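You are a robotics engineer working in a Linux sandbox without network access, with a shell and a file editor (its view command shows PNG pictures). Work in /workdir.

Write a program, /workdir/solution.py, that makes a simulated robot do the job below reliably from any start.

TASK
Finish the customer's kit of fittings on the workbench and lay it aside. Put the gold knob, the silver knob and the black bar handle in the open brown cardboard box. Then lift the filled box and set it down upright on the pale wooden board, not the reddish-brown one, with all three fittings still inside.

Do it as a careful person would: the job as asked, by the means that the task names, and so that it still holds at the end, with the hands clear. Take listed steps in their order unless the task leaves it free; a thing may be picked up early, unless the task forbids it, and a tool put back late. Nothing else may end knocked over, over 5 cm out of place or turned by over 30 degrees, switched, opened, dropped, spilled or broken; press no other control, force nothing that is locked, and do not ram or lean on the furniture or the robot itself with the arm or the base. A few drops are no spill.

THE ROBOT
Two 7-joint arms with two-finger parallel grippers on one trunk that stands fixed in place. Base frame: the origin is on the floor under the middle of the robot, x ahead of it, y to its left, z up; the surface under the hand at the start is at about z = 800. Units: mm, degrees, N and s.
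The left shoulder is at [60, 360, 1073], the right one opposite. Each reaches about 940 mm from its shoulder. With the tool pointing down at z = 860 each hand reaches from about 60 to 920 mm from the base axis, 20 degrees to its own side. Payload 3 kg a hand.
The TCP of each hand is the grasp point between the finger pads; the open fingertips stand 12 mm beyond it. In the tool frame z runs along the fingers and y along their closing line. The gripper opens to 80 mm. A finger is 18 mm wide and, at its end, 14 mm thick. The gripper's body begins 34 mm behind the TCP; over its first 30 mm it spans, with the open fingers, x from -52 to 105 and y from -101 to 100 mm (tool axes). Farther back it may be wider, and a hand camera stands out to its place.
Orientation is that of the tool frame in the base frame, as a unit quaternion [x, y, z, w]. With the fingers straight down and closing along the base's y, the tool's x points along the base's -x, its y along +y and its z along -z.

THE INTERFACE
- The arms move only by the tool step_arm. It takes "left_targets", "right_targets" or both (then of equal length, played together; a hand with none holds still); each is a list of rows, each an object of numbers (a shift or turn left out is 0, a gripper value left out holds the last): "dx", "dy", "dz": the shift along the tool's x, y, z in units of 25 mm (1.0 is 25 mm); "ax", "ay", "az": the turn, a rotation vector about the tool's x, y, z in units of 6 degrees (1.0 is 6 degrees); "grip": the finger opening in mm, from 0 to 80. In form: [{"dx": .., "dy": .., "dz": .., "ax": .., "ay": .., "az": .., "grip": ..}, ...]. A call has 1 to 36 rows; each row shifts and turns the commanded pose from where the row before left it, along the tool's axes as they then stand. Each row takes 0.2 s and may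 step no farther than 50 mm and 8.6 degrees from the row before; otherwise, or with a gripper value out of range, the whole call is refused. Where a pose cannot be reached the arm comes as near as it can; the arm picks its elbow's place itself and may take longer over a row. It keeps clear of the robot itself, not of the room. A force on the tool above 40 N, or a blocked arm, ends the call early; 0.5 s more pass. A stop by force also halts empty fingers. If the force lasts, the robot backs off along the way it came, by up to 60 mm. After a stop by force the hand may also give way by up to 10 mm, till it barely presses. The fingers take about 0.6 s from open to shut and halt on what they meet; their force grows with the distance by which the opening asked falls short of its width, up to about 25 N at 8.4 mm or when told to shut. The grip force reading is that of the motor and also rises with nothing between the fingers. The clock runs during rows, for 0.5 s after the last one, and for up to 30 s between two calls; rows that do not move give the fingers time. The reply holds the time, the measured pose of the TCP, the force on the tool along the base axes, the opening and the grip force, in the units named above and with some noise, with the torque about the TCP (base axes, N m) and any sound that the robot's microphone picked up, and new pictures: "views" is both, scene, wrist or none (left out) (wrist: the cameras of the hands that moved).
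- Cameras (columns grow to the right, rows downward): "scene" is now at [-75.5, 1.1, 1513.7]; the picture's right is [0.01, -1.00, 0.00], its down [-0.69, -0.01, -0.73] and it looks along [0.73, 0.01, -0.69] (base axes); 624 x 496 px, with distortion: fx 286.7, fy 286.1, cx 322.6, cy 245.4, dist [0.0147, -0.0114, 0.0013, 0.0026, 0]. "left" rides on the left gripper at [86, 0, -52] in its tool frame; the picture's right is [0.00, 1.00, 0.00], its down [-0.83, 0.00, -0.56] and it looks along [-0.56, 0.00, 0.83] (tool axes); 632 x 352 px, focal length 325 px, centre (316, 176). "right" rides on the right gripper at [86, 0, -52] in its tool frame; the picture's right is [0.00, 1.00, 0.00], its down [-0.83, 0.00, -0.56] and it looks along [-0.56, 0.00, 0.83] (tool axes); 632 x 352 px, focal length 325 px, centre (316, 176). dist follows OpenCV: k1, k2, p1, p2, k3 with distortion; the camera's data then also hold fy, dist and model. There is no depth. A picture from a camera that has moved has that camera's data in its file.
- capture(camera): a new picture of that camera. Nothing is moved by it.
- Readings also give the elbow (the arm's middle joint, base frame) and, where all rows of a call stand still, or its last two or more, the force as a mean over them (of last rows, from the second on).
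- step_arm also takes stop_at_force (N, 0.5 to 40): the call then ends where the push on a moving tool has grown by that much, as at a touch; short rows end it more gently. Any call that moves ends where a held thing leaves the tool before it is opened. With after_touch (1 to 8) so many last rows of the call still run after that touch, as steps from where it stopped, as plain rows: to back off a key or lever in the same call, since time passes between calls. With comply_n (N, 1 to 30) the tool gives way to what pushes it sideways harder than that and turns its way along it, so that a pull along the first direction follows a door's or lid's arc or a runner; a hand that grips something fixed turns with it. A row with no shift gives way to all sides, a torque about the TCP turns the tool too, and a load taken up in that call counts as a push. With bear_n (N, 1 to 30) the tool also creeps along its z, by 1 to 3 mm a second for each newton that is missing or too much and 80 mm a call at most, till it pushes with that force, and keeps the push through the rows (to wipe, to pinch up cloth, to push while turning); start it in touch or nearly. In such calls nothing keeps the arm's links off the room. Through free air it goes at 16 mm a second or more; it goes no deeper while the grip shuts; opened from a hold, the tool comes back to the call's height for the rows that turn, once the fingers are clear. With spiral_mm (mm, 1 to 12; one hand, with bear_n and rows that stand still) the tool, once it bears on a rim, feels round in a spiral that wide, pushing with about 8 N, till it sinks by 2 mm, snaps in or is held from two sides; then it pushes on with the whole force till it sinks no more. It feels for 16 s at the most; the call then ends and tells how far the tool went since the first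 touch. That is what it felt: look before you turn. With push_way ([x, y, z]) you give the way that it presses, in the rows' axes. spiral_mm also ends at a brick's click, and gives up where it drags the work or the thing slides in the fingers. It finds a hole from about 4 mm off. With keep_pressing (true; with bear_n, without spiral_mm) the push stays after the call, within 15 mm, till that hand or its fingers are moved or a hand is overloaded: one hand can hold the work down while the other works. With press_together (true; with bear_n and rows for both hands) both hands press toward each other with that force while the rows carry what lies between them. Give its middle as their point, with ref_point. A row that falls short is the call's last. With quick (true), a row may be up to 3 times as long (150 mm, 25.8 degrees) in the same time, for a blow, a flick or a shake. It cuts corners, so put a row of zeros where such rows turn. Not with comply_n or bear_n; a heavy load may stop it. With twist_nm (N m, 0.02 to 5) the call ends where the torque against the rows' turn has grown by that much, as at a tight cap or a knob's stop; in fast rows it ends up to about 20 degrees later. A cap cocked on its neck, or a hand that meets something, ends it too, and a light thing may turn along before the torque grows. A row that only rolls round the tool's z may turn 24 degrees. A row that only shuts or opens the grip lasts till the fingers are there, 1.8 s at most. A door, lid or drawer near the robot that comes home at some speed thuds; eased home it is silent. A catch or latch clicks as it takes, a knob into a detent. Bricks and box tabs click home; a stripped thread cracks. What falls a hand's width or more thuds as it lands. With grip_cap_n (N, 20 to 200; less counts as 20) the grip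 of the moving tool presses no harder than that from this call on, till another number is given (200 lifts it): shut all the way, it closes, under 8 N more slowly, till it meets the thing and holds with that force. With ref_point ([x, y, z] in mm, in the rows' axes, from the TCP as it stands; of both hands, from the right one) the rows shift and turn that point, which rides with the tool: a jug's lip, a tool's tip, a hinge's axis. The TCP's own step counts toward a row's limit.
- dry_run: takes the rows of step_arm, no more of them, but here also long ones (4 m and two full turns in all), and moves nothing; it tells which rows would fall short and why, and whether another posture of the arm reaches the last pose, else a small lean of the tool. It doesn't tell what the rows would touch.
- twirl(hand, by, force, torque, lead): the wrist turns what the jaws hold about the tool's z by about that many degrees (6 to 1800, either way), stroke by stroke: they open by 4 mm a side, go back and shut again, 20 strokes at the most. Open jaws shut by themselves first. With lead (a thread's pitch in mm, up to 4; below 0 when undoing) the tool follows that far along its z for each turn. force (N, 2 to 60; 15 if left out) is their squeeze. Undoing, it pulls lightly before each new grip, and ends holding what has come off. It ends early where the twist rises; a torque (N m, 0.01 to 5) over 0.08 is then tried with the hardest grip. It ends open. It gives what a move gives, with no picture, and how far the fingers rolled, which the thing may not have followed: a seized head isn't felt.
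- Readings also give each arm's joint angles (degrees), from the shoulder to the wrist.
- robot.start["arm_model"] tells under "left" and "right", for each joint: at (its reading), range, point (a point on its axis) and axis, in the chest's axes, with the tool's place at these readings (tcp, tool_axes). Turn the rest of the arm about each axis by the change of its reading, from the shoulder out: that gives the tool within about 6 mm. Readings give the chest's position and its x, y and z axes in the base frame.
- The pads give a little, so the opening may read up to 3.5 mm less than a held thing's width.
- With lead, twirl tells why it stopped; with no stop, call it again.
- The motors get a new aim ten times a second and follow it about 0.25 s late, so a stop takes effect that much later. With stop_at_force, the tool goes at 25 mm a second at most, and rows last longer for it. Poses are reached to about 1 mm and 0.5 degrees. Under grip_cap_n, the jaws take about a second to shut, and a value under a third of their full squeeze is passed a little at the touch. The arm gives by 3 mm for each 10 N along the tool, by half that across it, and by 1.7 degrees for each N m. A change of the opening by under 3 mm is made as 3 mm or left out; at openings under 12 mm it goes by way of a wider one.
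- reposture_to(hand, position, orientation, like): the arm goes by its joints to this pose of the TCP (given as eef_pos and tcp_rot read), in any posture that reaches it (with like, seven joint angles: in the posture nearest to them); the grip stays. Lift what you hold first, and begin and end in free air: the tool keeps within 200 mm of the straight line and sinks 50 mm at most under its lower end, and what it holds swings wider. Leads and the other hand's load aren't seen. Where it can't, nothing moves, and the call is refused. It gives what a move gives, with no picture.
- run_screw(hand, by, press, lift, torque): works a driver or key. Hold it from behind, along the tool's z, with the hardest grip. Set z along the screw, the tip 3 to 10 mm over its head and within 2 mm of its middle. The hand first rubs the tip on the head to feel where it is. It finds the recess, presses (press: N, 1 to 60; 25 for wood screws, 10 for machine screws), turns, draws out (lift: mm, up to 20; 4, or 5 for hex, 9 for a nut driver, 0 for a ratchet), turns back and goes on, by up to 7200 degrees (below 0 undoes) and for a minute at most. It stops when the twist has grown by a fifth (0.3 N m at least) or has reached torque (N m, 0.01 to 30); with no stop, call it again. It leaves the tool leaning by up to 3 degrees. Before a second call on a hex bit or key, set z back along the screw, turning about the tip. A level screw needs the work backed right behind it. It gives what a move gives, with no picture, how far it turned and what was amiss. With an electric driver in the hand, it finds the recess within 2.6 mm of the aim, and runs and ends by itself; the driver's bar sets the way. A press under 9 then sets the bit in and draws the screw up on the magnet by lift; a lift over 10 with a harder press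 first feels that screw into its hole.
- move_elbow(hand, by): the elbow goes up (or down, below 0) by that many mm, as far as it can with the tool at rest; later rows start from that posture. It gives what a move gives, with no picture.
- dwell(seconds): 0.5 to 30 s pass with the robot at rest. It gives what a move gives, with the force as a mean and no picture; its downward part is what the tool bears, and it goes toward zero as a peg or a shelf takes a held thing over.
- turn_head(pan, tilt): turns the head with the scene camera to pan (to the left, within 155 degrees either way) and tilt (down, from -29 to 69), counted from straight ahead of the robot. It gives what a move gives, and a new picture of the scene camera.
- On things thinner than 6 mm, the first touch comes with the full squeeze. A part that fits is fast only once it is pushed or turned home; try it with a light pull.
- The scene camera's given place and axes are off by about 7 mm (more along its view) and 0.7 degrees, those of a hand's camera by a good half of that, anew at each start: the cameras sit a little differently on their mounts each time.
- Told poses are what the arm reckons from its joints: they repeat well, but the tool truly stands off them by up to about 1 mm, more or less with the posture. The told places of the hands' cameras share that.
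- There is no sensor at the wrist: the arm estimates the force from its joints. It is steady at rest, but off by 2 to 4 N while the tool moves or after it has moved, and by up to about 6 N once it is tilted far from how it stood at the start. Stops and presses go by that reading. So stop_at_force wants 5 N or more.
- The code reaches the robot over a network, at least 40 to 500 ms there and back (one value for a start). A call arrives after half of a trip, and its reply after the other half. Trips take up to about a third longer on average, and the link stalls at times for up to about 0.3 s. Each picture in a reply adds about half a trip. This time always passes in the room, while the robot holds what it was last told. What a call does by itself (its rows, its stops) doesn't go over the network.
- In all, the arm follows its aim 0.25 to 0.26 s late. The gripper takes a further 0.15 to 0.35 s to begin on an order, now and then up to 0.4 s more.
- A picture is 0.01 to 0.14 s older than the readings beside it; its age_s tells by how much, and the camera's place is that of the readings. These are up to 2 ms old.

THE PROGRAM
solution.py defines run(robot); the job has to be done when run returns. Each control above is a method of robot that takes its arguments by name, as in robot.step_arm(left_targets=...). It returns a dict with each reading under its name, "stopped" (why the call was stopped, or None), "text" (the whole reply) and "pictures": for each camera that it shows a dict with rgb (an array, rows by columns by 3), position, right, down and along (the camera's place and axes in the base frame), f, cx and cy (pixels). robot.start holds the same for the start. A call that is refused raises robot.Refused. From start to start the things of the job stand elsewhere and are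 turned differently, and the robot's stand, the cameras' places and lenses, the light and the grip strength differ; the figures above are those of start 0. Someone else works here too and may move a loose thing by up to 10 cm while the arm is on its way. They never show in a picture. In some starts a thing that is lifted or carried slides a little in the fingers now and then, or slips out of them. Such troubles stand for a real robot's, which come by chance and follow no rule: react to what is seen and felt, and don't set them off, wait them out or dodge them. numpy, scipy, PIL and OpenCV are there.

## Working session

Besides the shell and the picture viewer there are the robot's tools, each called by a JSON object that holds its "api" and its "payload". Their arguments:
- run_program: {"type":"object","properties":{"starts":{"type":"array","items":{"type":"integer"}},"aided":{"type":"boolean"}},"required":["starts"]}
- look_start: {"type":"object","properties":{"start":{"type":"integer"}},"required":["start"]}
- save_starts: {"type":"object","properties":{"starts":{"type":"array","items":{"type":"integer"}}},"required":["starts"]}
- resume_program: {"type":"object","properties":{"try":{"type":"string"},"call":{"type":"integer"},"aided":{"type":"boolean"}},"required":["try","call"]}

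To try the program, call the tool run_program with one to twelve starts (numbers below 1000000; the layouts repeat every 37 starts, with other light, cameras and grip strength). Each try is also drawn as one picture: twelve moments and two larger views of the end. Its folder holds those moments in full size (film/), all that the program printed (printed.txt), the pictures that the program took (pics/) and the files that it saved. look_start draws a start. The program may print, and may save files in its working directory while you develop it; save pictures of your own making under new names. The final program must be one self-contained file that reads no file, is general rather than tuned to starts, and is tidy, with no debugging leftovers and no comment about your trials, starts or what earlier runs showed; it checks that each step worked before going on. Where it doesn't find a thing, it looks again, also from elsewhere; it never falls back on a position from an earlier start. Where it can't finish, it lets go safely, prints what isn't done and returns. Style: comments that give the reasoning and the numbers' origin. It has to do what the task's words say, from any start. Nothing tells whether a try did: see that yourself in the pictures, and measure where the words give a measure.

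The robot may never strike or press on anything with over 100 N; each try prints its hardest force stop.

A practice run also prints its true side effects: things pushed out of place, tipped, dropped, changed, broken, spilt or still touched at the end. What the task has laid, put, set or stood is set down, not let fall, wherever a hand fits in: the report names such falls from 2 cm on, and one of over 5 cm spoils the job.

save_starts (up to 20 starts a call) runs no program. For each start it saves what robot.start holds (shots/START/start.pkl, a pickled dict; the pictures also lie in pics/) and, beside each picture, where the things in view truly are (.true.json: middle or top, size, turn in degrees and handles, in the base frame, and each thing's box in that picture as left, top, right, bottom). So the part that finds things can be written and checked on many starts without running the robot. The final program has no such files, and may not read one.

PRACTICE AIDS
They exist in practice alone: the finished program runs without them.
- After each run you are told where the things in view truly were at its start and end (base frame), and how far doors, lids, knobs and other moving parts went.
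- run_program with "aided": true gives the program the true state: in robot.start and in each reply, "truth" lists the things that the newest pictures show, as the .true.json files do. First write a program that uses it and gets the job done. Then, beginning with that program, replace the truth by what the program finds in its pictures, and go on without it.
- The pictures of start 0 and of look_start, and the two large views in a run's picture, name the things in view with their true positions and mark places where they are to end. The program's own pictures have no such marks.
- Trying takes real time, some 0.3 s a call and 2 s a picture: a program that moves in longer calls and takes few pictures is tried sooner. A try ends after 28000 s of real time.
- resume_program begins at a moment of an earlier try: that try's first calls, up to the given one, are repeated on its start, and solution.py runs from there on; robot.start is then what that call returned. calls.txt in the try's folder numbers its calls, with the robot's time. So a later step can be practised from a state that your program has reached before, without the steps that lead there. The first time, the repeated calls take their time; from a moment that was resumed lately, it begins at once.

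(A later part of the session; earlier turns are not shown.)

{"api": "run_program", "payload": {"starts": [200,201,202,203,204,205,206,207,208,209,210,211]}}

```text
start 200: the program ran to its end; ended at 305 s after 129 calls; force stops 0; side effects: none; picture: runs/034_start200/film.png
truly, at the start (base frame, mm): cabinet knob middle [536.0, 260.0, 813.0], turned 168.0 degrees; open order box middle [660.0, 90.0, 840.0], turned -180.0 degrees; bar handle middle [658.0, 290.0, 806.0], turned 90.0 degrees; cabinet knob middle [732.0, -75.0, 813.0], turned -127.0 degrees; pale shelf blank middle [578.0, -279.0, 806.0], turned 162.0 degrees; cotton rag middle [686.0, 465.0, 815.0], its own corners [[620.0, 389.0, 805.0], [595.0, 449.0, 801.0], [768.0, 488.0, 802.0], [772.0, 404.0, 801.0]], 30% lying open; small wax tin middle [790.0, 310.0, 812.0], turned 0.0 degrees
truly, at the end (base frame, mm): cabinet knob middle [552.0, -302.0, 829.0], turned 146.0 degrees; open order box middle [579.0, -280.0, 852.0], turned 162.0 degrees; bar handle middle [616.0, -292.0, 822.0], turned 52.0 degrees; cabinet knob middle [570.0, -247.0, 829.0], turned -145.0 degrees; cotton rag middle [686.0, 465.0, 815.0], its own corners [[620.0, 389.0, 805.0], [595.0, 449.0, 801.0], [768.0, 488.0, 802.0], [772.0, 404.0, 801.0]], 30% lying open
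Done: the filled box stands on the pale board.

start 201: the program ran to its end; ended at 291 s after 129 calls; force stops 0; side effects: none; picture: runs/034_start201/film.png
truly, at the start (base frame, mm): cabinet knob middle [539.0, 326.0, 813.0], turned -152.0 degrees; open order box middle [591.0, -48.0, 840.0], turned -90.0 degrees; bar handle middle [582.0, 132.0, 806.0], turned 178.0 degrees; cabinet knob middle [573.0, -334.0, 813.0], turned 149.0 degrees; pale shelf blank middle [792.0, -337.0, 806.0], turned 168.0 degrees; cotton rag middle [686.0, 365.0, 815.0], its own corners [[620.0, 289.0, 805.0], [595.0, 349.0, 801.0], [768.0, 388.0, 802.0], [772.0, 304.0, 801.0]], 30% lying open; small wax tin middle [790.0, 210.0, 812.0], turned 0.0 degrees
truly, at the end (base frame, mm): cabinet knob middle [819.0, -311.0, 829.0], turned -73.0 degrees; open order box middle [794.0, -336.0, 852.0], turned -11.0 degrees; bar handle middle [764.0, -261.0, 822.0], turned -10.0 degrees; cabinet knob middle [808.0, -370.0, 829.0], turned -101.0 degrees; pale shelf blank middle [792.0, -337.0, 806.0], turned 168.0 degrees; cotton rag middle [686.0, 365.0, 815.0], its own corners [[620.0, 289.0, 805.0], [595.0, 349.0, 801.0], [768.0, 388.0, 802.0], [772.0, 304.0, 801.0]], 30% lying open
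truly, parts that move: moisture meter button slides from 0 (shut) to 4 (open) mm: -0 at the start, -0 to -0 on the way, -0 at the end
Done: the filled box stands on the pale board.

start 202: the program ran to its end; ended at 305 s after 129 calls; force stops 0; side effects: none; picture: runs/034_start202/film.png
truly, at the start (base frame, mm): cabinet knob middle [564.0, 343.0, 813.0], turned 39.0 degrees; open order box middle [710.0, 90.0, 840.0], turned -180.0 degrees; bar handle middle [744.0, 286.0, 806.0], turned 101.0 degrees; cabinet knob middle [606.0, -150.0, 813.0], turned 165.0 degrees; pale shelf blank middle [769.0, -206.0, 806.0], turned -83.0 degrees; cotton rag middle [736.0, 465.0, 815.0], its own corners [[670.0, 389.0, 805.0], [645.0, 449.0, 801.0], [818.0, 488.0, 802.0], [822.0, 404.0, 801.0]], 30% lying open; small wax tin middle [840.0, 310.0, 812.0], turned 0.0 degrees
truly, at the end (base frame, mm): cabinet knob middle [741.0, -188.0, 829.0], turned -118.0 degrees; open order box middle [772.0, -204.0, 852.0], turned 97.0 degrees; bar handle middle [762.0, -244.0, 822.0], turned -12.0 degrees; cabinet knob middle [792.0, -182.0, 829.0], turned 133.0 degrees; pale shelf blank middle [769.0, -206.0, 806.0], turned -83.0 degrees; cotton rag middle [736.0, 465.0, 815.0], its own corners [[670.0, 389.0, 805.0], [645.0, 449.0, 801.0], [818.0, 488.0, 802.0], [822.0, 404.0, 801.0]], 30% lying open
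Done: the filled box stands on the pale board.

start 203: the program ran to its end; ended at 375 s after 153 calls; force stops 0; side effects: none; picture: runs/034_start203/film.png
truly, at the start (base frame, mm): cabinet knob middle [583.0, 363.0, 813.0], turned -55.0 degrees; open order box middle [710.0, 90.0, 840.0], turned -180.0 degrees; bar handle middle [700.0, 343.0, 806.0], turned 0.0 degrees; cabinet knob middle [579.0, -197.0, 813.0], turned -95.0 degrees; pale shelf blank middle [737.0, -170.0, 806.0], turned 56.0 degrees; cotton rag middle [736.0, 465.0, 815.0], its own corners [[670.0, 389.0, 805.0], [645.0, 449.0, 801.0], [818.0, 488.0, 802.0], [822.0, 404.0, 801.0]], 30% lying open; small wax tin middle [840.0, 310.0, 812.0], turned 0.0 degrees
truly, at the end (base frame, mm): cabinet knob middle [749.0, -206.0, 829.0], turned -34.0 degrees; open order box middle [736.0, -173.0, 852.0], turned -125.0 degrees; bar handle middle [748.0, -167.0, 822.0], turned -55.0 degrees; cabinet knob middle [703.0, -174.0, 829.0], turned 89.0 degrees; cotton rag middle [736.0, 465.0, 815.0], its own corners [[670.0, 389.0, 805.0], [645.0, 449.0, 801.0], [818.0, 488.0, 802.0], [822.0, 404.0, 801.0]], 30% lying open
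Trying again: the left hand lost what it held
Done: the filled box stands on the pale board.

start 204: the program ran to its end; ended at 367 s after 147 calls; force stops 0; side effects: none; picture: runs/034_start204/film.png
truly, at the start (base frame, mm): cabinet knob middle [627.0, 223.0, 813.0], turned -83.0 degrees; open order box middle [610.0, -10.0, 840.0], turned -180.0 degrees; bar handle middle [477.0, 366.0, 806.0], turned 66.0 degrees; cabinet knob middle [623.0, -165.0, 813.0], turned -104.0 degrees; pale shelf blank middle [686.0, -436.0, 806.0], turned 164.0 degrees; cotton rag middle [636.0, 365.0, 815.0], its own corners [[570.0, 289.0, 805.0], [545.0, 349.0, 801.0], [718.0, 388.0, 802.0], [722.0, 304.0, 801.0]], 30% lying open; small wax tin middle [740.0, 210.0, 812.0], turned 0.0 degrees; try square middle [890.0, 247.0, 808.0], turned 100.0 degrees; steel parts tray middle [850.0, 20.0, 811.0], turned -180.0 degrees
truly, at the end (base frame, mm): cabinet knob middle [660.0, -460.0, 829.0], turned -104.0 degrees; open order box middle [687.0, -437.0, 852.0], turned 164.0 degrees; bar handle middle [714.0, -457.0, 822.0], turned 55.0 degrees; cabinet knob middle [677.0, -398.0, 829.0], turned -112.0 degrees; cotton rag middle [636.0, 365.0, 815.0], its own corners [[570.0, 289.0, 805.0], [545.0, 349.0, 801.0], [718.0, 388.0, 802.0], [722.0, 304.0, 801.0]], 30% lying open
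truly, parts that move: moisture meter button slides from 0 (shut) to 4 (open) mm: -0 at the start, -0 to -0 on the way, -0 at the end
Trying again: the right hand lost what it held
Done: the filled box stands on the pale board.

start 205: the program ran to its end; ended at 321 s after 127 calls; force stops 0; side effects: none; picture: runs/034_start205/film.png
truly, at the start (base frame, mm): cabinet knob middle [543.0, 255.0, 813.0], turned -161.0 degrees; open order box middle [660.0, 90.0, 840.0], turned -180.0 degrees; bar handle middle [549.0, 405.0, 806.0], turned 89.0 degrees; cabinet knob middle [516.0, -62.0, 813.0], turned -80.0 degrees; pale shelf blank middle [600.0, -278.0, 806.0], turned -32.0 degrees; cotton rag middle [686.0, 465.0, 815.0], its own corners [[620.0, 389.0, 805.0], [595.0, 449.0, 801.0], [768.0, 488.0, 802.0], [772.0, 404.0, 801.0]], 30% lying open; small wax tin middle [790.0, 310.0, 812.0], turned 0.0 degrees
truly, at the end (base frame, mm): cabinet knob middle [568.0, -296.0, 829.0], turned 166.0 degrees; open order box middle [600.0, -280.0, 852.0], turned 148.0 degrees; bar handle middle [631.0, -303.0, 822.0], turned 38.0 degrees; cabinet knob middle [601.0, -239.0, 829.0], turned -51.0 degrees; cotton rag middle [686.0, 465.0, 815.0], its own corners [[620.0, 389.0, 805.0], [595.0, 449.0, 801.0], [768.0, 488.0, 802.0], [772.0, 404.0, 801.0]], 30% lying open
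Done: the filled box stands on the pale board.

start 206: the program ran to its end; ended at 473 s after 173 calls; force stops 0; side effects: none; picture: runs/034_start206/film.png
truly, at the start (base frame, mm): cabinet knob middle [526.0, 259.0, 813.0], turned 151.0 degrees; open order box middle [660.0, 40.0, 840.0], turned -180.0 degrees; bar handle middle [631.0, 250.0, 806.0], turned -64.0 degrees; cabinet knob middle [647.0, -98.0, 813.0], turned -8.0 degrees; pale shelf blank middle [577.0, -388.0, 806.0], turned -166.0 degrees; cotton rag middle [686.0, 415.0, 815.0], its own corners [[620.0, 339.0, 805.0], [595.0, 399.0, 801.0], [768.0, 438.0, 802.0], [772.0, 354.0, 801.0]], 30% lying open; small wax tin middle [790.0, 260.0, 812.0], turned 0.0 degrees; try square middle [940.0, 297.0, 808.0], turned 100.0 degrees
truly, at the end (base frame, mm): cabinet knob middle [565.0, -421.0, 829.0], turned 119.0 degrees; open order box middle [576.0, -388.0, 852.0], turned -167.0 degrees; bar handle middle [584.0, -384.0, 822.0], turned -97.0 degrees; cabinet knob middle [551.0, -364.0, 829.0], turned -5.0 degrees; cotton rag middle [686.0, 415.0, 815.0], its own corners [[620.0, 339.0, 805.0], [595.0, 399.0, 801.0], [768.0, 438.0, 802.0], [772.0, 354.0, 801.0]], 30% lying open
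Trying again: the silver knob slides in the fingers
Shifting the box, to get the silver knob into it.
Done: the filled box stands on the pale board.

start 207: the program ran to its end; ended at 501 s after 200 calls; force stops 0; side effects: none; picture: runs/034_start207/film.png
truly, at the start (base frame, mm): cabinet knob middle [617.0, 174.0, 813.0], turned -164.0 degrees; open order box middle [710.0, 40.0, 840.0], turned -180.0 degrees; bar handle middle [653.0, 302.0, 806.0], turned -180.0 degrees; cabinet knob middle [579.0, -198.0, 813.0], turned 153.0 degrees; pale shelf blank middle [738.0, -306.0, 806.0], turned -57.0 degrees; cotton rag middle [736.0, 415.0, 815.0], its own corners [[670.0, 339.0, 805.0], [645.0, 399.0, 801.0], [818.0, 438.0, 802.0], [822.0, 354.0, 801.0]], 30% lying open
truly, at the end (base frame, mm): cabinet knob middle [699.0, -307.0, 829.0], turned 141.0 degrees; open order box middle [736.0, -304.0, 852.0], turned 124.0 degrees; bar handle middle [757.0, -344.0, 822.0], turned 13.0 degrees; cabinet knob middle [752.0, -275.0, 829.0], turned 96.0 degrees; pale shelf blank middle [738.0, -306.0, 806.0], turned -57.0 degrees; cotton rag middle [736.0, 415.0, 815.0], its own corners [[670.0, 339.0, 805.0], [645.0, 399.0, 801.0], [818.0, 438.0, 802.0], [822.0, 354.0, 801.0]], 30% lying open
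Shifting the box, to get the gold knob into it.
Trying again: the right hand lost what it held
Shifting the box, to get the gold knob into it.
Trying again: the left hand lost what it held
Done: the filled box stands on the pale board.

start 208: the program ran to its end; ended at 324 s after 154 calls; force stops 0; side effects: none; picture: runs/034_start208/film.png
truly, at the start (base frame, mm): cabinet knob middle [581.0, 187.0, 813.0], turned 136.0 degrees; open order box middle [626.0, 7.0, 840.0], turned -172.0 degrees; bar handle middle [678.0, 227.0, 806.0], turned -84.0 degrees; cabinet knob middle [566.0, -228.0, 813.0], turned -50.0 degrees; pale shelf blank middle [746.0, -279.0, 806.0], turned -94.0 degrees; small wax tin middle [790.0, 260.0, 812.0], turned 0.0 degrees; cotton rag middle [686.0, 415.0, 815.0], its own corners [[620.0, 339.0, 805.0], [595.0, 399.0, 801.0], [768.0, 438.0, 802.0], [772.0, 354.0, 801.0]], 30% lying open
truly, at the end (base frame, mm): cabinet knob middle [774.0, -303.0, 829.0], turned -94.0 degrees; open order box middle [745.0, -279.0, 852.0], turned -94.0 degrees; bar handle middle [753.0, -269.0, 822.0], turned -25.0 degrees; cabinet knob middle [713.0, -296.0, 829.0], turned 50.0 degrees; pale shelf blank middle [746.0, -279.0, 806.0], turned -94.0 degrees; cotton rag middle [686.0, 415.0, 815.0], its own corners [[620.0, 339.0, 805.0], [595.0, 399.0, 801.0], [768.0, 438.0, 802.0], [772.0, 354.0, 801.0]], 30% lying open
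Trying again: the fingers shut to 27.1 mm on the gold knob
Done: the filled box stands on the pale board.

start 209: the program ran to its end; ended at 540 s after 218 calls; force stops 0; side effects: none; picture: runs/034_start209/film.png
truly, at the start (base frame, mm): cabinet knob middle [707.0, 296.0, 813.0], turned -52.0 degrees; open order box middle [629.0, 52.0, 840.0], turned -157.0 degrees; bar handle middle [518.0, 395.0, 806.0], turned -108.0 degrees; cabinet knob middle [524.0, -324.0, 813.0], turned -174.0 degrees; pale shelf blank middle [755.0, -200.0, 806.0], turned 9.0 degrees; small wax tin middle [790.0, 260.0, 812.0], turned 0.0 degrees; cotton rag middle [686.0, 415.0, 815.0], its own corners [[620.0, 339.0, 805.0], [595.0, 399.0, 801.0], [768.0, 438.0, 802.0], [772.0, 354.0, 801.0]], 30% lying open; try square middle [940.0, 296.0, 808.0], turned 100.0 degrees; steel parts tray middle [900.0, 70.0, 811.0], turned -180.0 degrees
truly, at the end (base frame, mm): cabinet knob middle [742.0, -234.0, 829.0], turned 53.0 degrees; open order box middle [755.0, -200.0, 852.0], turned -170.0 degrees; bar handle middle [793.0, -199.0, 822.0], turned 80.0 degrees; cabinet knob middle [732.0, -172.0, 829.0], turned 151.0 degrees; pale shelf blank middle [755.0, -200.0, 806.0], turned 9.0 degrees; cotton rag middle [686.0, 415.0, 815.0], its own corners [[620.0, 339.0, 805.0], [595.0, 399.0, 801.0], [768.0, 438.0, 802.0], [772.0, 354.0, 801.0]], 30% lying open
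Trying again: the left hand lost what it held
Trying again: the left hand lost what it held
The gold knob has fallen over; standing it up.
The gold knob has fallen over; standing it up.
Done: the filled box stands on the pale board.

start 210: the program ran to its end; ended at 378 s after 149 calls; force stops 0; side effects: none; picture: runs/034_start210/film.png
truly, at the start (base frame, mm): cabinet knob middle [586.0, 334.0, 813.0], turned 44.0 degrees; open order box middle [710.0, 90.0, 840.0], turned -180.0 degrees; bar handle middle [646.0, 278.0, 806.0], turned 178.0 degrees; cabinet knob middle [611.0, -202.0, 813.0], turned -58.0 degrees; pale shelf blank middle [801.0, -276.0, 806.0], turned -117.0 degrees; cotton rag middle [736.0, 465.0, 815.0], its own corners [[670.0, 389.0, 805.0], [645.0, 449.0, 801.0], [818.0, 488.0, 802.0], [822.0, 404.0, 801.0]], 30% lying open
truly, at the end (base frame, mm): cabinet knob middle [787.0, -244.0, 829.0], turned -135.0 degrees; open order box middle [805.0, -273.0, 852.0], turned 63.0 degrees; bar handle middle [783.0, -224.0, 822.0], turned 64.0 degrees; cabinet knob middle [840.0, -269.0, 829.0], turned -172.0 degrees; cotton rag middle [736.0, 465.0, 815.0], its own corners [[670.0, 389.0, 805.0], [645.0, 449.0, 801.0], [818.0, 488.0, 802.0], [822.0, 404.0, 801.0]], 30% lying open
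Trying again: the left hand lost what it held
Done: the filled box stands on the pale board.

start 211: the program ran to its end; ended at 350 s after 145 calls; force stops 0; side effects: none; picture: runs/034_start211/film.png
truly, at the start (base frame, mm): cabinet knob middle [593.0, 178.0, 813.0], turned -92.0 degrees; open order box middle [645.0, 32.0, 840.0], turned -3.0 degrees; bar handle middle [708.0, 240.0, 806.0], turned 90.0 degrees; cabinet knob middle [588.0, -290.0, 813.0], turned -110.0 degrees; pale shelf blank middle [749.0, -372.0, 806.0], turned -2.0 degrees; small wax tin middle [840.0, 260.0, 812.0], turned 0.0 degrees; cotton rag middle [736.0, 415.0, 815.0], its own corners [[670.0, 339.0, 805.0], [645.0, 399.0, 801.0], [818.0, 438.0, 802.0], [822.0, 354.0, 801.0]], 30% lying open; steel parts tray middle [950.0, 70.0, 811.0], turned -180.0 degrees; try square middle [990.0, 297.0, 808.0], turned 100.0 degrees
truly, at the end (base frame, mm): cabinet knob middle [721.0, -350.0, 829.0], turned 132.0 degrees; open order box middle [749.0, -372.0, 852.0], turned -1.0 degrees; bar handle middle [788.0, -374.0, 822.0], turned 69.0 degrees; cabinet knob middle [728.0, -407.0, 829.0], turned -135.0 degrees; cotton rag middle [736.0, 415.0, 815.0], its own corners [[670.0, 339.0, 805.0], [645.0, 399.0, 801.0], [818.0, 438.0, 802.0], [822.0, 354.0, 801.0]], 30% lying open
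Trying again: the fingers shut to 27.0 mm on the silver knob
Done: the filled box stands on the pale board.
```

View /workdir/runs/034_start209/film.png

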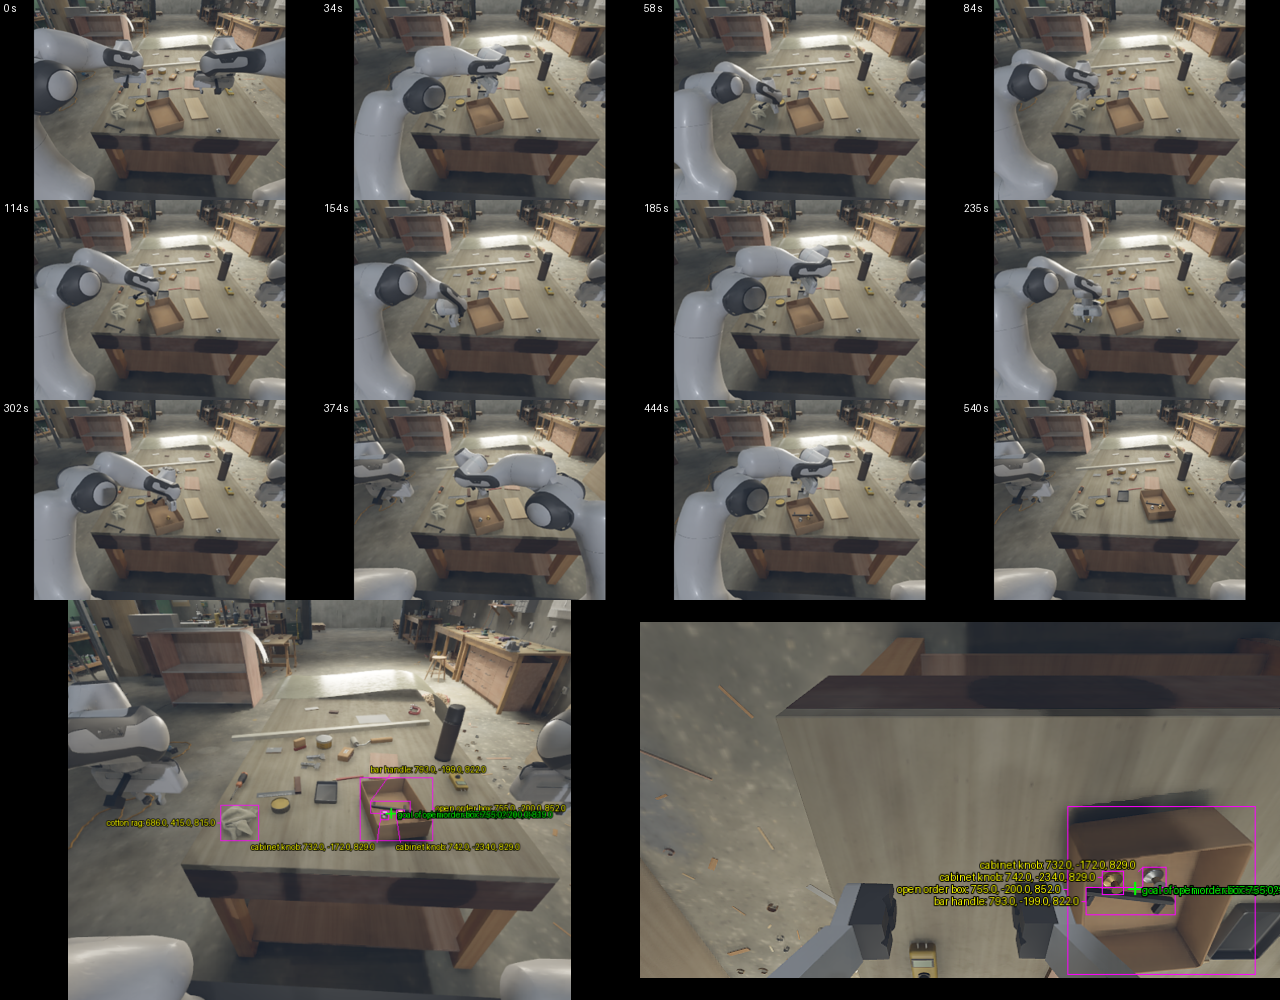

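```bash
cd /workdir && ls runs/034_start209 runs/034_start209/film | head -40; ls runs/034_start209/pics | tail -4; python3 - <<'E'
import glob,cv2,numpy as np
ims=[]
for d in sorted(glob.glob('runs/034_*')):
    f=sorted(glob.glob(d+'/pics/*.png'))[-1]
    im=cv2.resize(cv2.imread(f),(421,235),interpolation=cv2.INTER_AREA); cv2.putText(im,d[-3:],(5,20),0,0.7,(0,255,255),2); ims.append(im)
cv2.imwrite('dev/t.png',np.vstack([np.hstack(ims[i:i+3]) for i in range(0,12,3)]))
E
```

```text
runs/034_start209:
calls.txt
film
film.png
pics
printed.txt
solution.py

runs/034_start209/film:
00_0s.png
01_34s.png
02_58s.png
03_84s.png
04_114s.png
05_154s.png
06_185s.png
07_235s.png
08_302s.png
09_374s.png
10_444s.png
11_540s.png
253_right.json
253_right.png
256_right.json
256_right.png
```

View /workdir/dev/t.png

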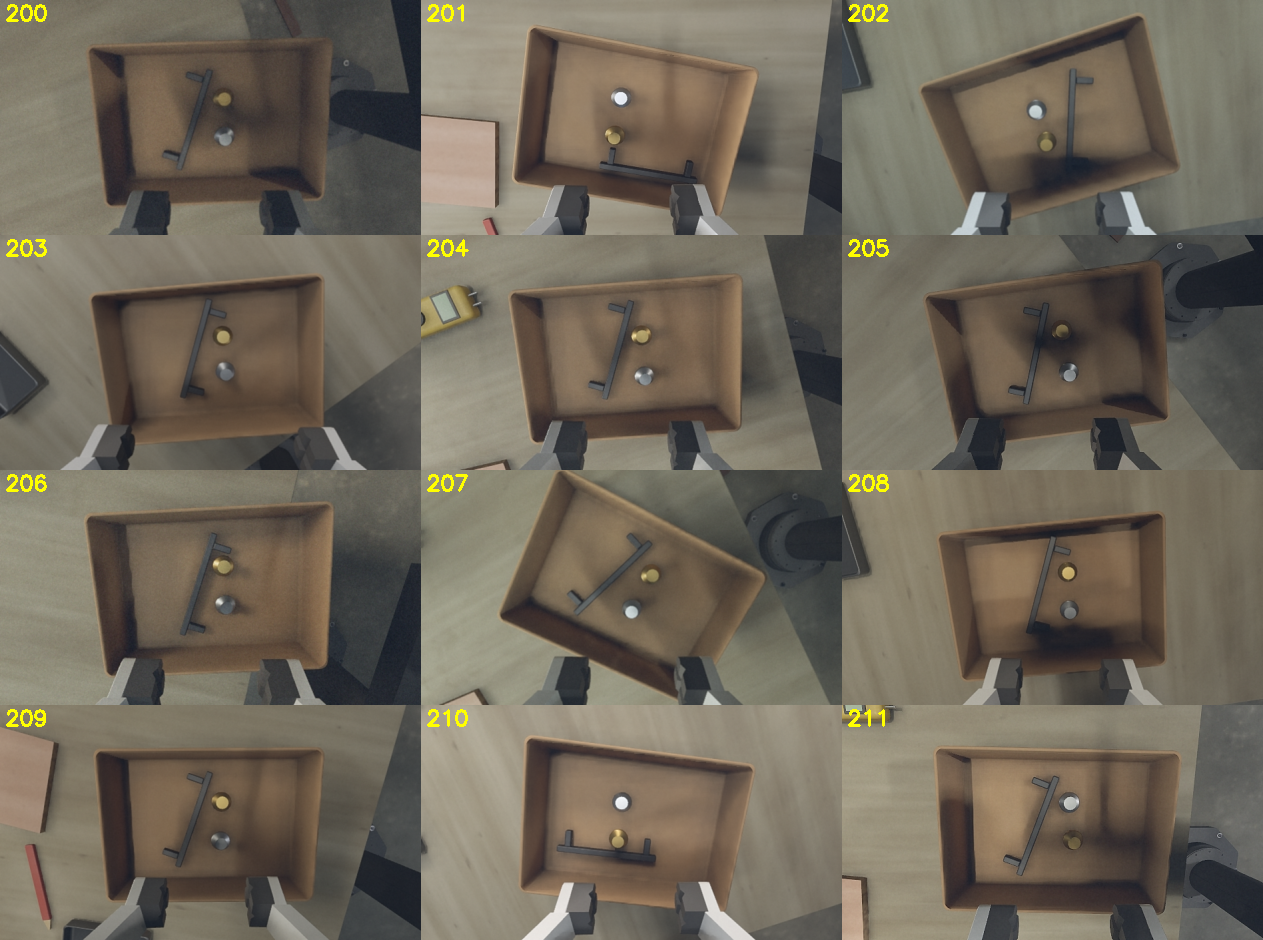

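{"api": "run_program", "payload": {"starts": [212,213,214,215,216,217,218,219,220,221,222,223]}}

```text
start 212: the program ran to its end; ended at 287 s after 127 calls; force stops 0; side effects: none; picture: runs/035_start212/film.png
truly, at the start (base frame, mm): cabinet knob middle [546.0, 245.0, 813.0], turned -64.0 degrees; open order box middle [612.0, 54.0, 840.0], turned -172.0 degrees; bar handle middle [587.0, 336.0, 806.0], turned 169.0 degrees; cabinet knob middle [540.0, -170.0, 813.0], turned -126.0 degrees; pale shelf blank middle [657.0, -344.0, 806.0], turned 134.0 degrees; cotton rag middle [686.0, 465.0, 815.0], its own corners [[620.0, 389.0, 805.0], [595.0, 449.0, 801.0], [768.0, 488.0, 802.0], [772.0, 404.0, 801.0]], 30% lying open; small wax tin middle [790.0, 310.0, 812.0], turned 0.0 degrees
truly, at the end (base frame, mm): cabinet knob middle [622.0, -351.0, 829.0], turned -126.0 degrees; open order box middle [658.0, -344.0, 852.0], turned 134.0 degrees; bar handle middle [683.0, -373.0, 822.0], turned 24.0 degrees; cabinet knob middle [667.0, -309.0, 829.0], turned 173.0 degrees; cotton rag middle [686.0, 465.0, 815.0], its own corners [[620.0, 389.0, 805.0], [595.0, 449.0, 801.0], [768.0, 488.0, 802.0], [772.0, 404.0, 801.0]], 30% lying open
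Done: the filled box stands on the pale board.

start 213: the program ran to its end; ended at 355 s after 149 calls; force stops 0; side effects: none; picture: runs/035_start213/film.png
truly, at the start (base frame, mm): cabinet knob middle [746.0, 221.0, 813.0], turned -58.0 degrees; open order box middle [702.0, -27.0, 840.0], turned 109.0 degrees; bar handle middle [663.0, 241.0, 806.0], turned 91.0 degrees; cabinet knob middle [564.0, -250.0, 813.0], turned 37.0 degrees; pale shelf blank middle [740.0, -393.0, 806.0], turned -39.0 degrees; small wax tin middle [840.0, 260.0, 812.0], turned 0.0 degrees; cotton rag middle [736.0, 415.0, 815.0], its own corners [[670.0, 339.0, 805.0], [645.0, 399.0, 801.0], [818.0, 438.0, 802.0], [822.0, 354.0, 801.0]], 30% lying open
truly, at the end (base frame, mm): cabinet knob middle [746.0, -354.0, 829.0], turned -56.0 degrees; open order box middle [741.0, -393.0, 852.0], turned 142.0 degrees; bar handle middle [764.0, -424.0, 822.0], turned 32.0 degrees; cabinet knob middle [710.0, -406.0, 829.0], turned 94.0 degrees; pale shelf blank middle [740.0, -393.0, 806.0], turned -39.0 degrees; cotton rag middle [736.0, 415.0, 815.0], its own corners [[670.0, 339.0, 805.0], [645.0, 399.0, 801.0], [818.0, 438.0, 802.0], [822.0, 354.0, 801.0]], 30% lying open
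Trying again: the left hand lost what it held
Done: the filled box stands on the pale board.

start 214: the program ran to its end; ended at 361 s after 149 calls; force stops 0; side effects: none; picture: runs/035_start214/film.png
truly, at the start (base frame, mm): cabinet knob middle [515.0, 423.0, 813.0], turned 156.0 degrees; open order box middle [660.0, 40.0, 840.0], turned -180.0 degrees; bar handle middle [645.0, 260.0, 806.0], turned -126.0 degrees; cabinet knob middle [566.0, -212.0, 813.0], turned -107.0 degrees; pale shelf blank middle [633.0, -335.0, 806.0], turned 13.0 degrees; cotton rag middle [686.0, 415.0, 815.0], its own corners [[620.0, 339.0, 805.0], [595.0, 399.0, 801.0], [768.0, 438.0, 802.0], [772.0, 354.0, 801.0]], 30% lying open; small wax tin middle [790.0, 260.0, 812.0], turned 0.0 degrees
truly, at the end (base frame, mm): cabinet knob middle [621.0, -368.0, 829.0], turned -106.0 degrees; open order box middle [636.0, -335.0, 852.0], turned -167.0 degrees; bar handle middle [643.0, -335.0, 822.0], turned -97.0 degrees; cabinet knob middle [606.0, -311.0, 829.0], turned -95.0 degrees; cotton rag middle [686.0, 415.0, 815.0], its own corners [[620.0, 339.0, 805.0], [595.0, 399.0, 801.0], [768.0, 438.0, 802.0], [772.0, 354.0, 801.0]], 30% lying open
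Trying again: the left hand lost what it held
Done: the filled box stands on the pale board.

start 215: the program ran to its end; ended at 399 s after 191 calls; force stops 0; side effects: none; picture: runs/035_start215/film.png
truly, at the start (base frame, mm): cabinet knob middle [510.0, 302.0, 813.0], turned 49.0 degrees; open order box middle [610.0, -10.0, 840.0], turned -180.0 degrees; bar handle middle [493.0, 185.0, 806.0], turned -62.0 degrees; cabinet knob middle [497.0, -422.0, 813.0], turned -124.0 degrees; pale shelf blank middle [674.0, -331.0, 806.0], turned 138.0 degrees; cotton rag middle [636.0, 365.0, 815.0], its own corners [[570.0, 289.0, 805.0], [545.0, 349.0, 801.0], [718.0, 388.0, 802.0], [722.0, 304.0, 801.0]], 30% lying open; small wax tin middle [740.0, 210.0, 812.0], turned 0.0 degrees
truly, at the end (base frame, mm): cabinet knob middle [642.0, -341.0, 829.0], turned 11.0 degrees; open order box middle [675.0, -331.0, 852.0], turned 138.0 degrees; bar handle middle [689.0, -332.0, 822.0], turned -112.0 degrees; cabinet knob middle [681.0, -297.0, 829.0], turned 47.0 degrees; cotton rag middle [636.0, 365.0, 815.0], its own corners [[570.0, 289.0, 805.0], [545.0, 349.0, 801.0], [718.0, 388.0, 802.0], [722.0, 304.0, 801.0]], 30% lying open
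Trying again: the right hand lost what it held
Trying again: the right hand lost what it held
Trying again: the right hand lost what it held
Done: the filled box stands on the pale board.

start 216: the program ran to its end; ended at 319 s after 146 calls; force stops 0; side effects: none; picture: runs/035_start216/film.png
truly, at the start (base frame, mm): cabinet knob middle [515.0, 355.0, 813.0], turned -94.0 degrees; open order box middle [635.0, 8.0, 840.0], turned 171.0 degrees; bar handle middle [633.0, 228.0, 806.0], turned -11.0 degrees; cabinet knob middle [520.0, -178.0, 813.0], turned 61.0 degrees; pale shelf blank middle [828.0, -349.0, 806.0], turned 149.0 degrees; cotton rag middle [686.0, 415.0, 815.0], its own corners [[620.0, 339.0, 805.0], [595.0, 399.0, 801.0], [768.0, 438.0, 802.0], [772.0, 354.0, 801.0]], 30% lying open; small wax tin middle [790.0, 260.0, 812.0], turned 0.0 degrees
truly, at the end (base frame, mm): cabinet knob middle [827.0, -389.0, 829.0], turned -112.0 degrees; open order box middle [827.0, -353.0, 852.0], turned 149.0 degrees; bar handle middle [793.0, -338.0, 822.0], turned -101.0 degrees; cabinet knob middle [859.0, -336.0, 829.0], turned 75.0 degrees; cotton rag middle [686.0, 415.0, 815.0], its own corners [[620.0, 339.0, 805.0], [595.0, 399.0, 801.0], [768.0, 438.0, 802.0], [772.0, 354.0, 801.0]], 30% lying open
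truly, parts that move: moisture meter button slides from 0 (shut) to 4 (open) mm: -0 at the start, -0 to -0 on the way, -0 at the end
Trying again: the fingers shut to 27.0 mm on the gold knob
Done: the filled box stands on the pale board.

start 217: the program ran to its end; ended at 484 s after 218 calls; force stops 0; side effects: none; picture: runs/035_start217/film.png
truly, at the start (base frame, mm): cabinet knob middle [612.0, 356.0, 813.0], turned -161.0 degrees; open order box middle [710.0, 40.0, 840.0], turned -180.0 degrees; bar handle middle [707.0, 230.0, 806.0], turned 121.0 degrees; cabinet knob middle [646.0, -356.0, 813.0], turned -120.0 degrees; pale shelf blank middle [871.0, -339.0, 806.0], turned 60.0 degrees; cotton rag middle [736.0, 415.0, 815.0], its own corners [[670.0, 339.0, 805.0], [645.0, 399.0, 801.0], [818.0, 438.0, 802.0], [822.0, 354.0, 801.0]], 30% lying open; small wax tin middle [840.0, 260.0, 812.0], turned 0.0 degrees
truly, at the end (base frame, mm): cabinet knob middle [859.0, -306.0, 829.0], turned 79.0 degrees; open order box middle [875.0, -338.0, 852.0], turned 61.0 degrees; bar handle middle [839.0, -361.0, 822.0], turned -59.0 degrees; cabinet knob middle [911.0, -334.0, 829.0], turned -39.0 degrees; pale shelf blank middle [871.0, -339.0, 806.0], turned 60.0 degrees; cotton rag middle [736.0, 415.0, 815.0], its own corners [[670.0, 339.0, 805.0], [645.0, 399.0, 801.0], [818.0, 438.0, 802.0], [822.0, 354.0, 801.0]], 30% lying open
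Trying again: the right hand lost what it held
The silver knob has fallen over; standing it up.
Trying again: the right hand lost what it held
The silver knob has fallen over; standing it up.
Trying again: the right hand lost what it held
The silver knob has fallen over; standing it up.
Done: the filled box stands on the pale board.

start 218: the program ran to its end; ended at 293 s after 127 calls; force stops 0; side effects: none; picture: runs/035_start218/film.png
truly, at the start (base frame, mm): cabinet knob middle [604.0, 393.0, 813.0], turned 148.0 degrees; open order box middle [710.0, 40.0, 840.0], turned -180.0 degrees; bar handle middle [657.0, 274.0, 806.0], turned 168.0 degrees; cabinet knob middle [720.0, -241.0, 813.0], turned 91.0 degrees; pale shelf blank middle [678.0, -345.0, 806.0], turned 179.0 degrees; cotton rag middle [736.0, 415.0, 815.0], its own corners [[670.0, 339.0, 805.0], [645.0, 399.0, 801.0], [818.0, 438.0, 802.0], [822.0, 354.0, 801.0]], 30% lying open; small wax tin middle [840.0, 260.0, 812.0], turned 0.0 degrees
truly, at the end (base frame, mm): cabinet knob middle [658.0, -376.0, 829.0], turned 176.0 degrees; open order box middle [680.0, -347.0, 852.0], turned 179.0 degrees; bar handle middle [716.0, -351.0, 822.0], turned 69.0 degrees; cabinet knob middle [659.0, -315.0, 829.0], turned 90.0 degrees; cotton rag middle [736.0, 415.0, 815.0], its own corners [[670.0, 339.0, 805.0], [645.0, 399.0, 801.0], [818.0, 438.0, 802.0], [822.0, 354.0, 801.0]], 30% lying open
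Done: the filled box stands on the pale board.

start 219: the program ran to its end; ended at 326 s after 146 calls; force stops 0; side effects: none; picture: runs/035_start219/film.png
truly, at the start (base frame, mm): cabinet knob middle [603.0, 215.0, 813.0], turned -177.0 degrees; open order box middle [657.0, -45.0, 840.0], turned 180.0 degrees; bar handle middle [557.0, 142.0, 806.0], turned 170.0 degrees; cabinet knob middle [580.0, -349.0, 813.0], turned -26.0 degrees; pale shelf blank middle [838.0, -340.0, 806.0], turned -54.0 degrees; small wax tin middle [790.0, 210.0, 812.0], turned 0.0 degrees; cotton rag middle [686.0, 365.0, 815.0], its own corners [[620.0, 289.0, 805.0], [595.0, 349.0, 801.0], [768.0, 388.0, 802.0], [772.0, 304.0, 801.0]], 30% lying open; try square middle [940.0, 247.0, 808.0], turned 100.0 degrees
truly, at the end (base frame, mm): cabinet knob middle [802.0, -343.0, 829.0], turned -172.0 degrees; open order box middle [837.0, -341.0, 852.0], turned 126.0 degrees; bar handle middle [775.0, -344.0, 822.0], turned 126.0 degrees; cabinet knob middle [853.0, -308.0, 829.0], turned -125.0 degrees; pale shelf blank middle [838.0, -340.0, 806.0], turned -54.0 degrees; cotton rag middle [686.0, 365.0, 815.0], its own corners [[620.0, 289.0, 805.0], [595.0, 349.0, 801.0], [768.0, 388.0, 802.0], [772.0, 304.0, 801.0]], 30% lying open
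truly, parts that move: moisture meter button slides from 0 (shut) to 4 (open) mm: -0 at the start, -0 to -0 on the way, -0 at the end
Trying again: the fingers shut to 27.0 mm on the gold knob
Done: the filled box stands on the pale board.

start 220: the program ran to its end; ended at 523 s after 208 calls; force stops 0; side effects: none; picture: runs/035_start220/film.png
truly, at the start (base frame, mm): cabinet knob middle [755.0, 300.0, 813.0], turned -41.0 degrees; open order box middle [674.0, 114.0, 840.0], turned 180.0 degrees; bar handle middle [578.0, 470.0, 806.0], turned 91.0 degrees; cabinet knob middle [567.0, -221.0, 813.0], turned 92.0 degrees; pale shelf blank middle [744.0, -327.0, 806.0], turned 47.0 degrees; cotton rag middle [736.0, 465.0, 815.0], its own corners [[670.0, 389.0, 805.0], [645.0, 449.0, 801.0], [818.0, 488.0, 802.0], [822.0, 404.0, 801.0]], 30% lying open; small wax tin middle [840.0, 310.0, 812.0], turned 0.0 degrees
truly, at the end (base frame, mm): cabinet knob middle [747.0, -358.0, 829.0], turned 13.0 degrees; open order box middle [743.0, -328.0, 852.0], turned -132.0 degrees; bar handle middle [767.0, -296.0, 822.0], turned 117.0 degrees; cabinet knob middle [697.0, -312.0, 829.0], turned 99.0 degrees; cotton rag middle [736.0, 465.0, 815.0], its own corners [[670.0, 389.0, 805.0], [645.0, 449.0, 801.0], [818.0, 488.0, 802.0], [822.0, 404.0, 801.0]], 30% lying open
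Trying again: the left hand lost what it held
Trying again: the left hand lost what it held
Trying again: the right hand lost what it held
Trying again: the right hand lost what it held
Done: the filled box stands on the pale board.

start 221: the program ran to its end; ended at 346 s after 153 calls; force stops 0; side effects: none; picture: runs/035_start221/film.png
truly, at the start (base frame, mm): cabinet knob middle [652.0, 281.0, 813.0], turned -72.0 degrees; open order box middle [610.0, 90.0, 840.0], turned -180.0 degrees; bar handle middle [574.0, 293.0, 806.0], turned -93.0 degrees; cabinet knob middle [461.0, -236.0, 813.0], turned -117.0 degrees; pale shelf blank middle [670.0, -279.0, 806.0], turned 30.0 degrees; cotton rag middle [636.0, 465.0, 815.0], its own corners [[570.0, 389.0, 805.0], [545.0, 449.0, 801.0], [718.0, 488.0, 802.0], [722.0, 404.0, 801.0]], 30% lying open; small wax tin middle [740.0, 310.0, 812.0], turned 0.0 degrees; try square middle [890.0, 347.0, 808.0], turned 100.0 degrees; cross screwdriver middle [880.0, 540.0, 815.0], turned 178.0 degrees
truly, at the end (base frame, mm): cabinet knob middle [665.0, -314.0, 829.0], turned -41.0 degrees; open order box middle [666.0, -281.0, 852.0], turned -149.0 degrees; bar handle middle [673.0, -280.0, 822.0], turned -79.0 degrees; cabinet knob middle [634.0, -265.0, 829.0], turned -21.0 degrees; cotton rag middle [636.0, 465.0, 815.0], its own corners [[570.0, 389.0, 805.0], [545.0, 449.0, 801.0], [718.0, 488.0, 802.0], [722.0, 404.0, 801.0]], 30% lying open
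Trying again: the fingers shut to 27.0 mm on the silver knob
Done: the filled box stands on the pale board.

start 222: the program ran to its end; ended at 285 s after 127 calls; force stops 0; side effects: none; picture: runs/035_start222/film.png
truly, at the start (base frame, mm): cabinet knob middle [564.0, 309.0, 813.0], turned 116.0 degrees; open order box middle [660.0, -10.0, 840.0], turned -180.0 degrees; bar handle middle [645.0, 186.0, 806.0], turned -78.0 degrees; cabinet knob middle [562.0, -324.0, 813.0], turned 147.0 degrees; pale shelf blank middle [836.0, -249.0, 806.0], turned -173.0 degrees; cotton rag middle [686.0, 365.0, 815.0], its own corners [[620.0, 289.0, 805.0], [595.0, 349.0, 801.0], [768.0, 388.0, 802.0], [772.0, 304.0, 801.0]], 30% lying open; small wax tin middle [790.0, 210.0, 812.0], turned 0.0 degrees
truly, at the end (base frame, mm): cabinet knob middle [821.0, -282.0, 829.0], turned 132.0 degrees; open order box middle [836.0, -250.0, 852.0], turned -173.0 degrees; bar handle middle [850.0, -257.0, 822.0], turned -102.0 degrees; cabinet knob middle [813.0, -222.0, 829.0], turned 96.0 degrees; pale shelf blank middle [836.0, -249.0, 806.0], turned -173.0 degrees; cotton rag middle [686.0, 365.0, 815.0], its own corners [[620.0, 289.0, 805.0], [595.0, 349.0, 801.0], [768.0, 388.0, 802.0], [772.0, 304.0, 801.0]], 30% lying open
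Done: the filled box stands on the pale board.

start 223: the program ran to its end; ended at 334 s after 148 calls; force stops 0; side effects: none; picture: runs/035_start223/film.png
truly, at the start (base frame, mm): cabinet knob middle [721.0, 321.0, 813.0], turned 3.0 degrees; open order box middle [611.0, 41.0, 840.0], turned 178.0 degrees; bar handle middle [658.0, 240.0, 806.0], turned 90.0 degrees; cabinet knob middle [601.0, -171.0, 813.0], turned -65.0 degrees; pale shelf blank middle [893.0, -130.0, 806.0], turned 87.0 degrees; cotton rag middle [686.0, 415.0, 815.0], its own corners [[620.0, 339.0, 805.0], [595.0, 399.0, 801.0], [768.0, 438.0, 802.0], [772.0, 354.0, 801.0]], 30% lying open; small wax tin middle [790.0, 260.0, 812.0], turned 0.0 degrees; steel parts tray middle [900.0, 70.0, 811.0], turned -180.0 degrees
truly, at the end (base frame, mm): cabinet knob middle [861.0, -153.0, 829.0], turned -74.0 degrees; open order box middle [892.0, -133.0, 852.0], turned 88.0 degrees; bar handle middle [885.0, -122.0, 822.0], turned 18.0 degrees; cabinet knob middle [921.0, -156.0, 829.0], turned -171.0 degrees; pale shelf blank middle [893.0, -130.0, 806.0], turned 87.0 degrees; cotton rag middle [686.0, 415.0, 815.0], its own corners [[620.0, 339.0, 805.0], [595.0, 399.0, 801.0], [768.0, 438.0, 802.0], [772.0, 354.0, 801.0]], 30% lying open
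Trying again: the fingers shut to 26.9 mm on the silver knob
Done: the filled box stands on the pale board.
```

```bash
cd /workdir && head -30 runs/035_start219/calls.txt | cut -c1-160; ls runs/035_start219/pics | grep png | tr '\n' ' '; cat runs/035_start219/pics/$(ls runs/035_start219/pics | grep json | sed -n 9p)
```

```text
1 1.4 s step_arm
2 3.2 s step_arm
3 4.1 s step_arm
4 6.2 s step_arm
5 8.2 s step_arm
6 9.1 s step_arm
7 11.0 s step_arm
8 11.8 s step_arm
9 13.1 s step_arm
10 14.0 s step_arm
11 25.8 s step_arm
12 26.0 s dry_run
13 30.6 s step_arm
14 31.5 s step_arm
15 32.6 s dry_run
16 35.0 s step_arm
17 35.9 s step_arm
18 36.7 s dry_run
19 38.9 s step_arm
20 40.8 s step_arm
21 41.6 s step_arm
22 48.8 s step_arm
23 52.6 s step_arm
24 54.4 s step_arm
25 56.3 s step_arm
26 58.3 s step_arm
27 58.4 s dry_run
28 61.1 s step_arm
29 61.9 s step_arm
30 62.9 s dry_run
000_left.png 000_right.png 000_scene.png 003_left.png 007_right.png 009_left.png 012_right.png 017_left.png 021_left.png 026_left.png 037_left.png 040_left.png 044_left.png 049_left.png 060_left.png 071_left.png 074_left.png 080_right.png 085_right.png 095_right.png 105_right.png 109_right.png 114_left.png 118_left.png 126_left.png 136_left.png 139_left.png 144_right.png 148_right.png 166_right.png 169_right.png 173_right.png 176_right.png {"position": [619.4, 248.4, 1041.1], "right": [0.8662, -0.4998, -0.0039], "down": [-0.4927, -0.8551, 0.1613], "along": [-0.0839, -0.1378, -0.9869], "f": 324.6, "cx": 316.0, "cy": 176.0, "age_s": 0.038}
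```

```bash
cd /workdir && python3 - <<'E'
import glob,cv2,numpy as np
ims=[]
def add(d,idx):
    F=sorted(f for f in glob.glob(f'runs/{d}/pics/*.png') if not f.split('/')[-1].startswith('000'))
    for i in idx:
        im=cv2.resize(cv2.imread(F[i]),(421,235),interpolation=cv2.INTER_AREA); cv2.putText(im,d[-3:]+' '+F[i].split('/')[-1][:-4],(5,20),0,0.6,(0,255,255),2); ims.append(im)
add('035_start219',(5,6,8)); add('035_start216',(5,6,8)); add('034_start208',(5,6,8))
for d in ('035_start221','035_start223','034_start211'): add(d,(10,11,13))
cv2.imwrite('dev/t.png',np.vstack([np.hstack(ims[i:i+3]) for i in range(0,len(ims),3)]))
E
```

```text
(no output)
```

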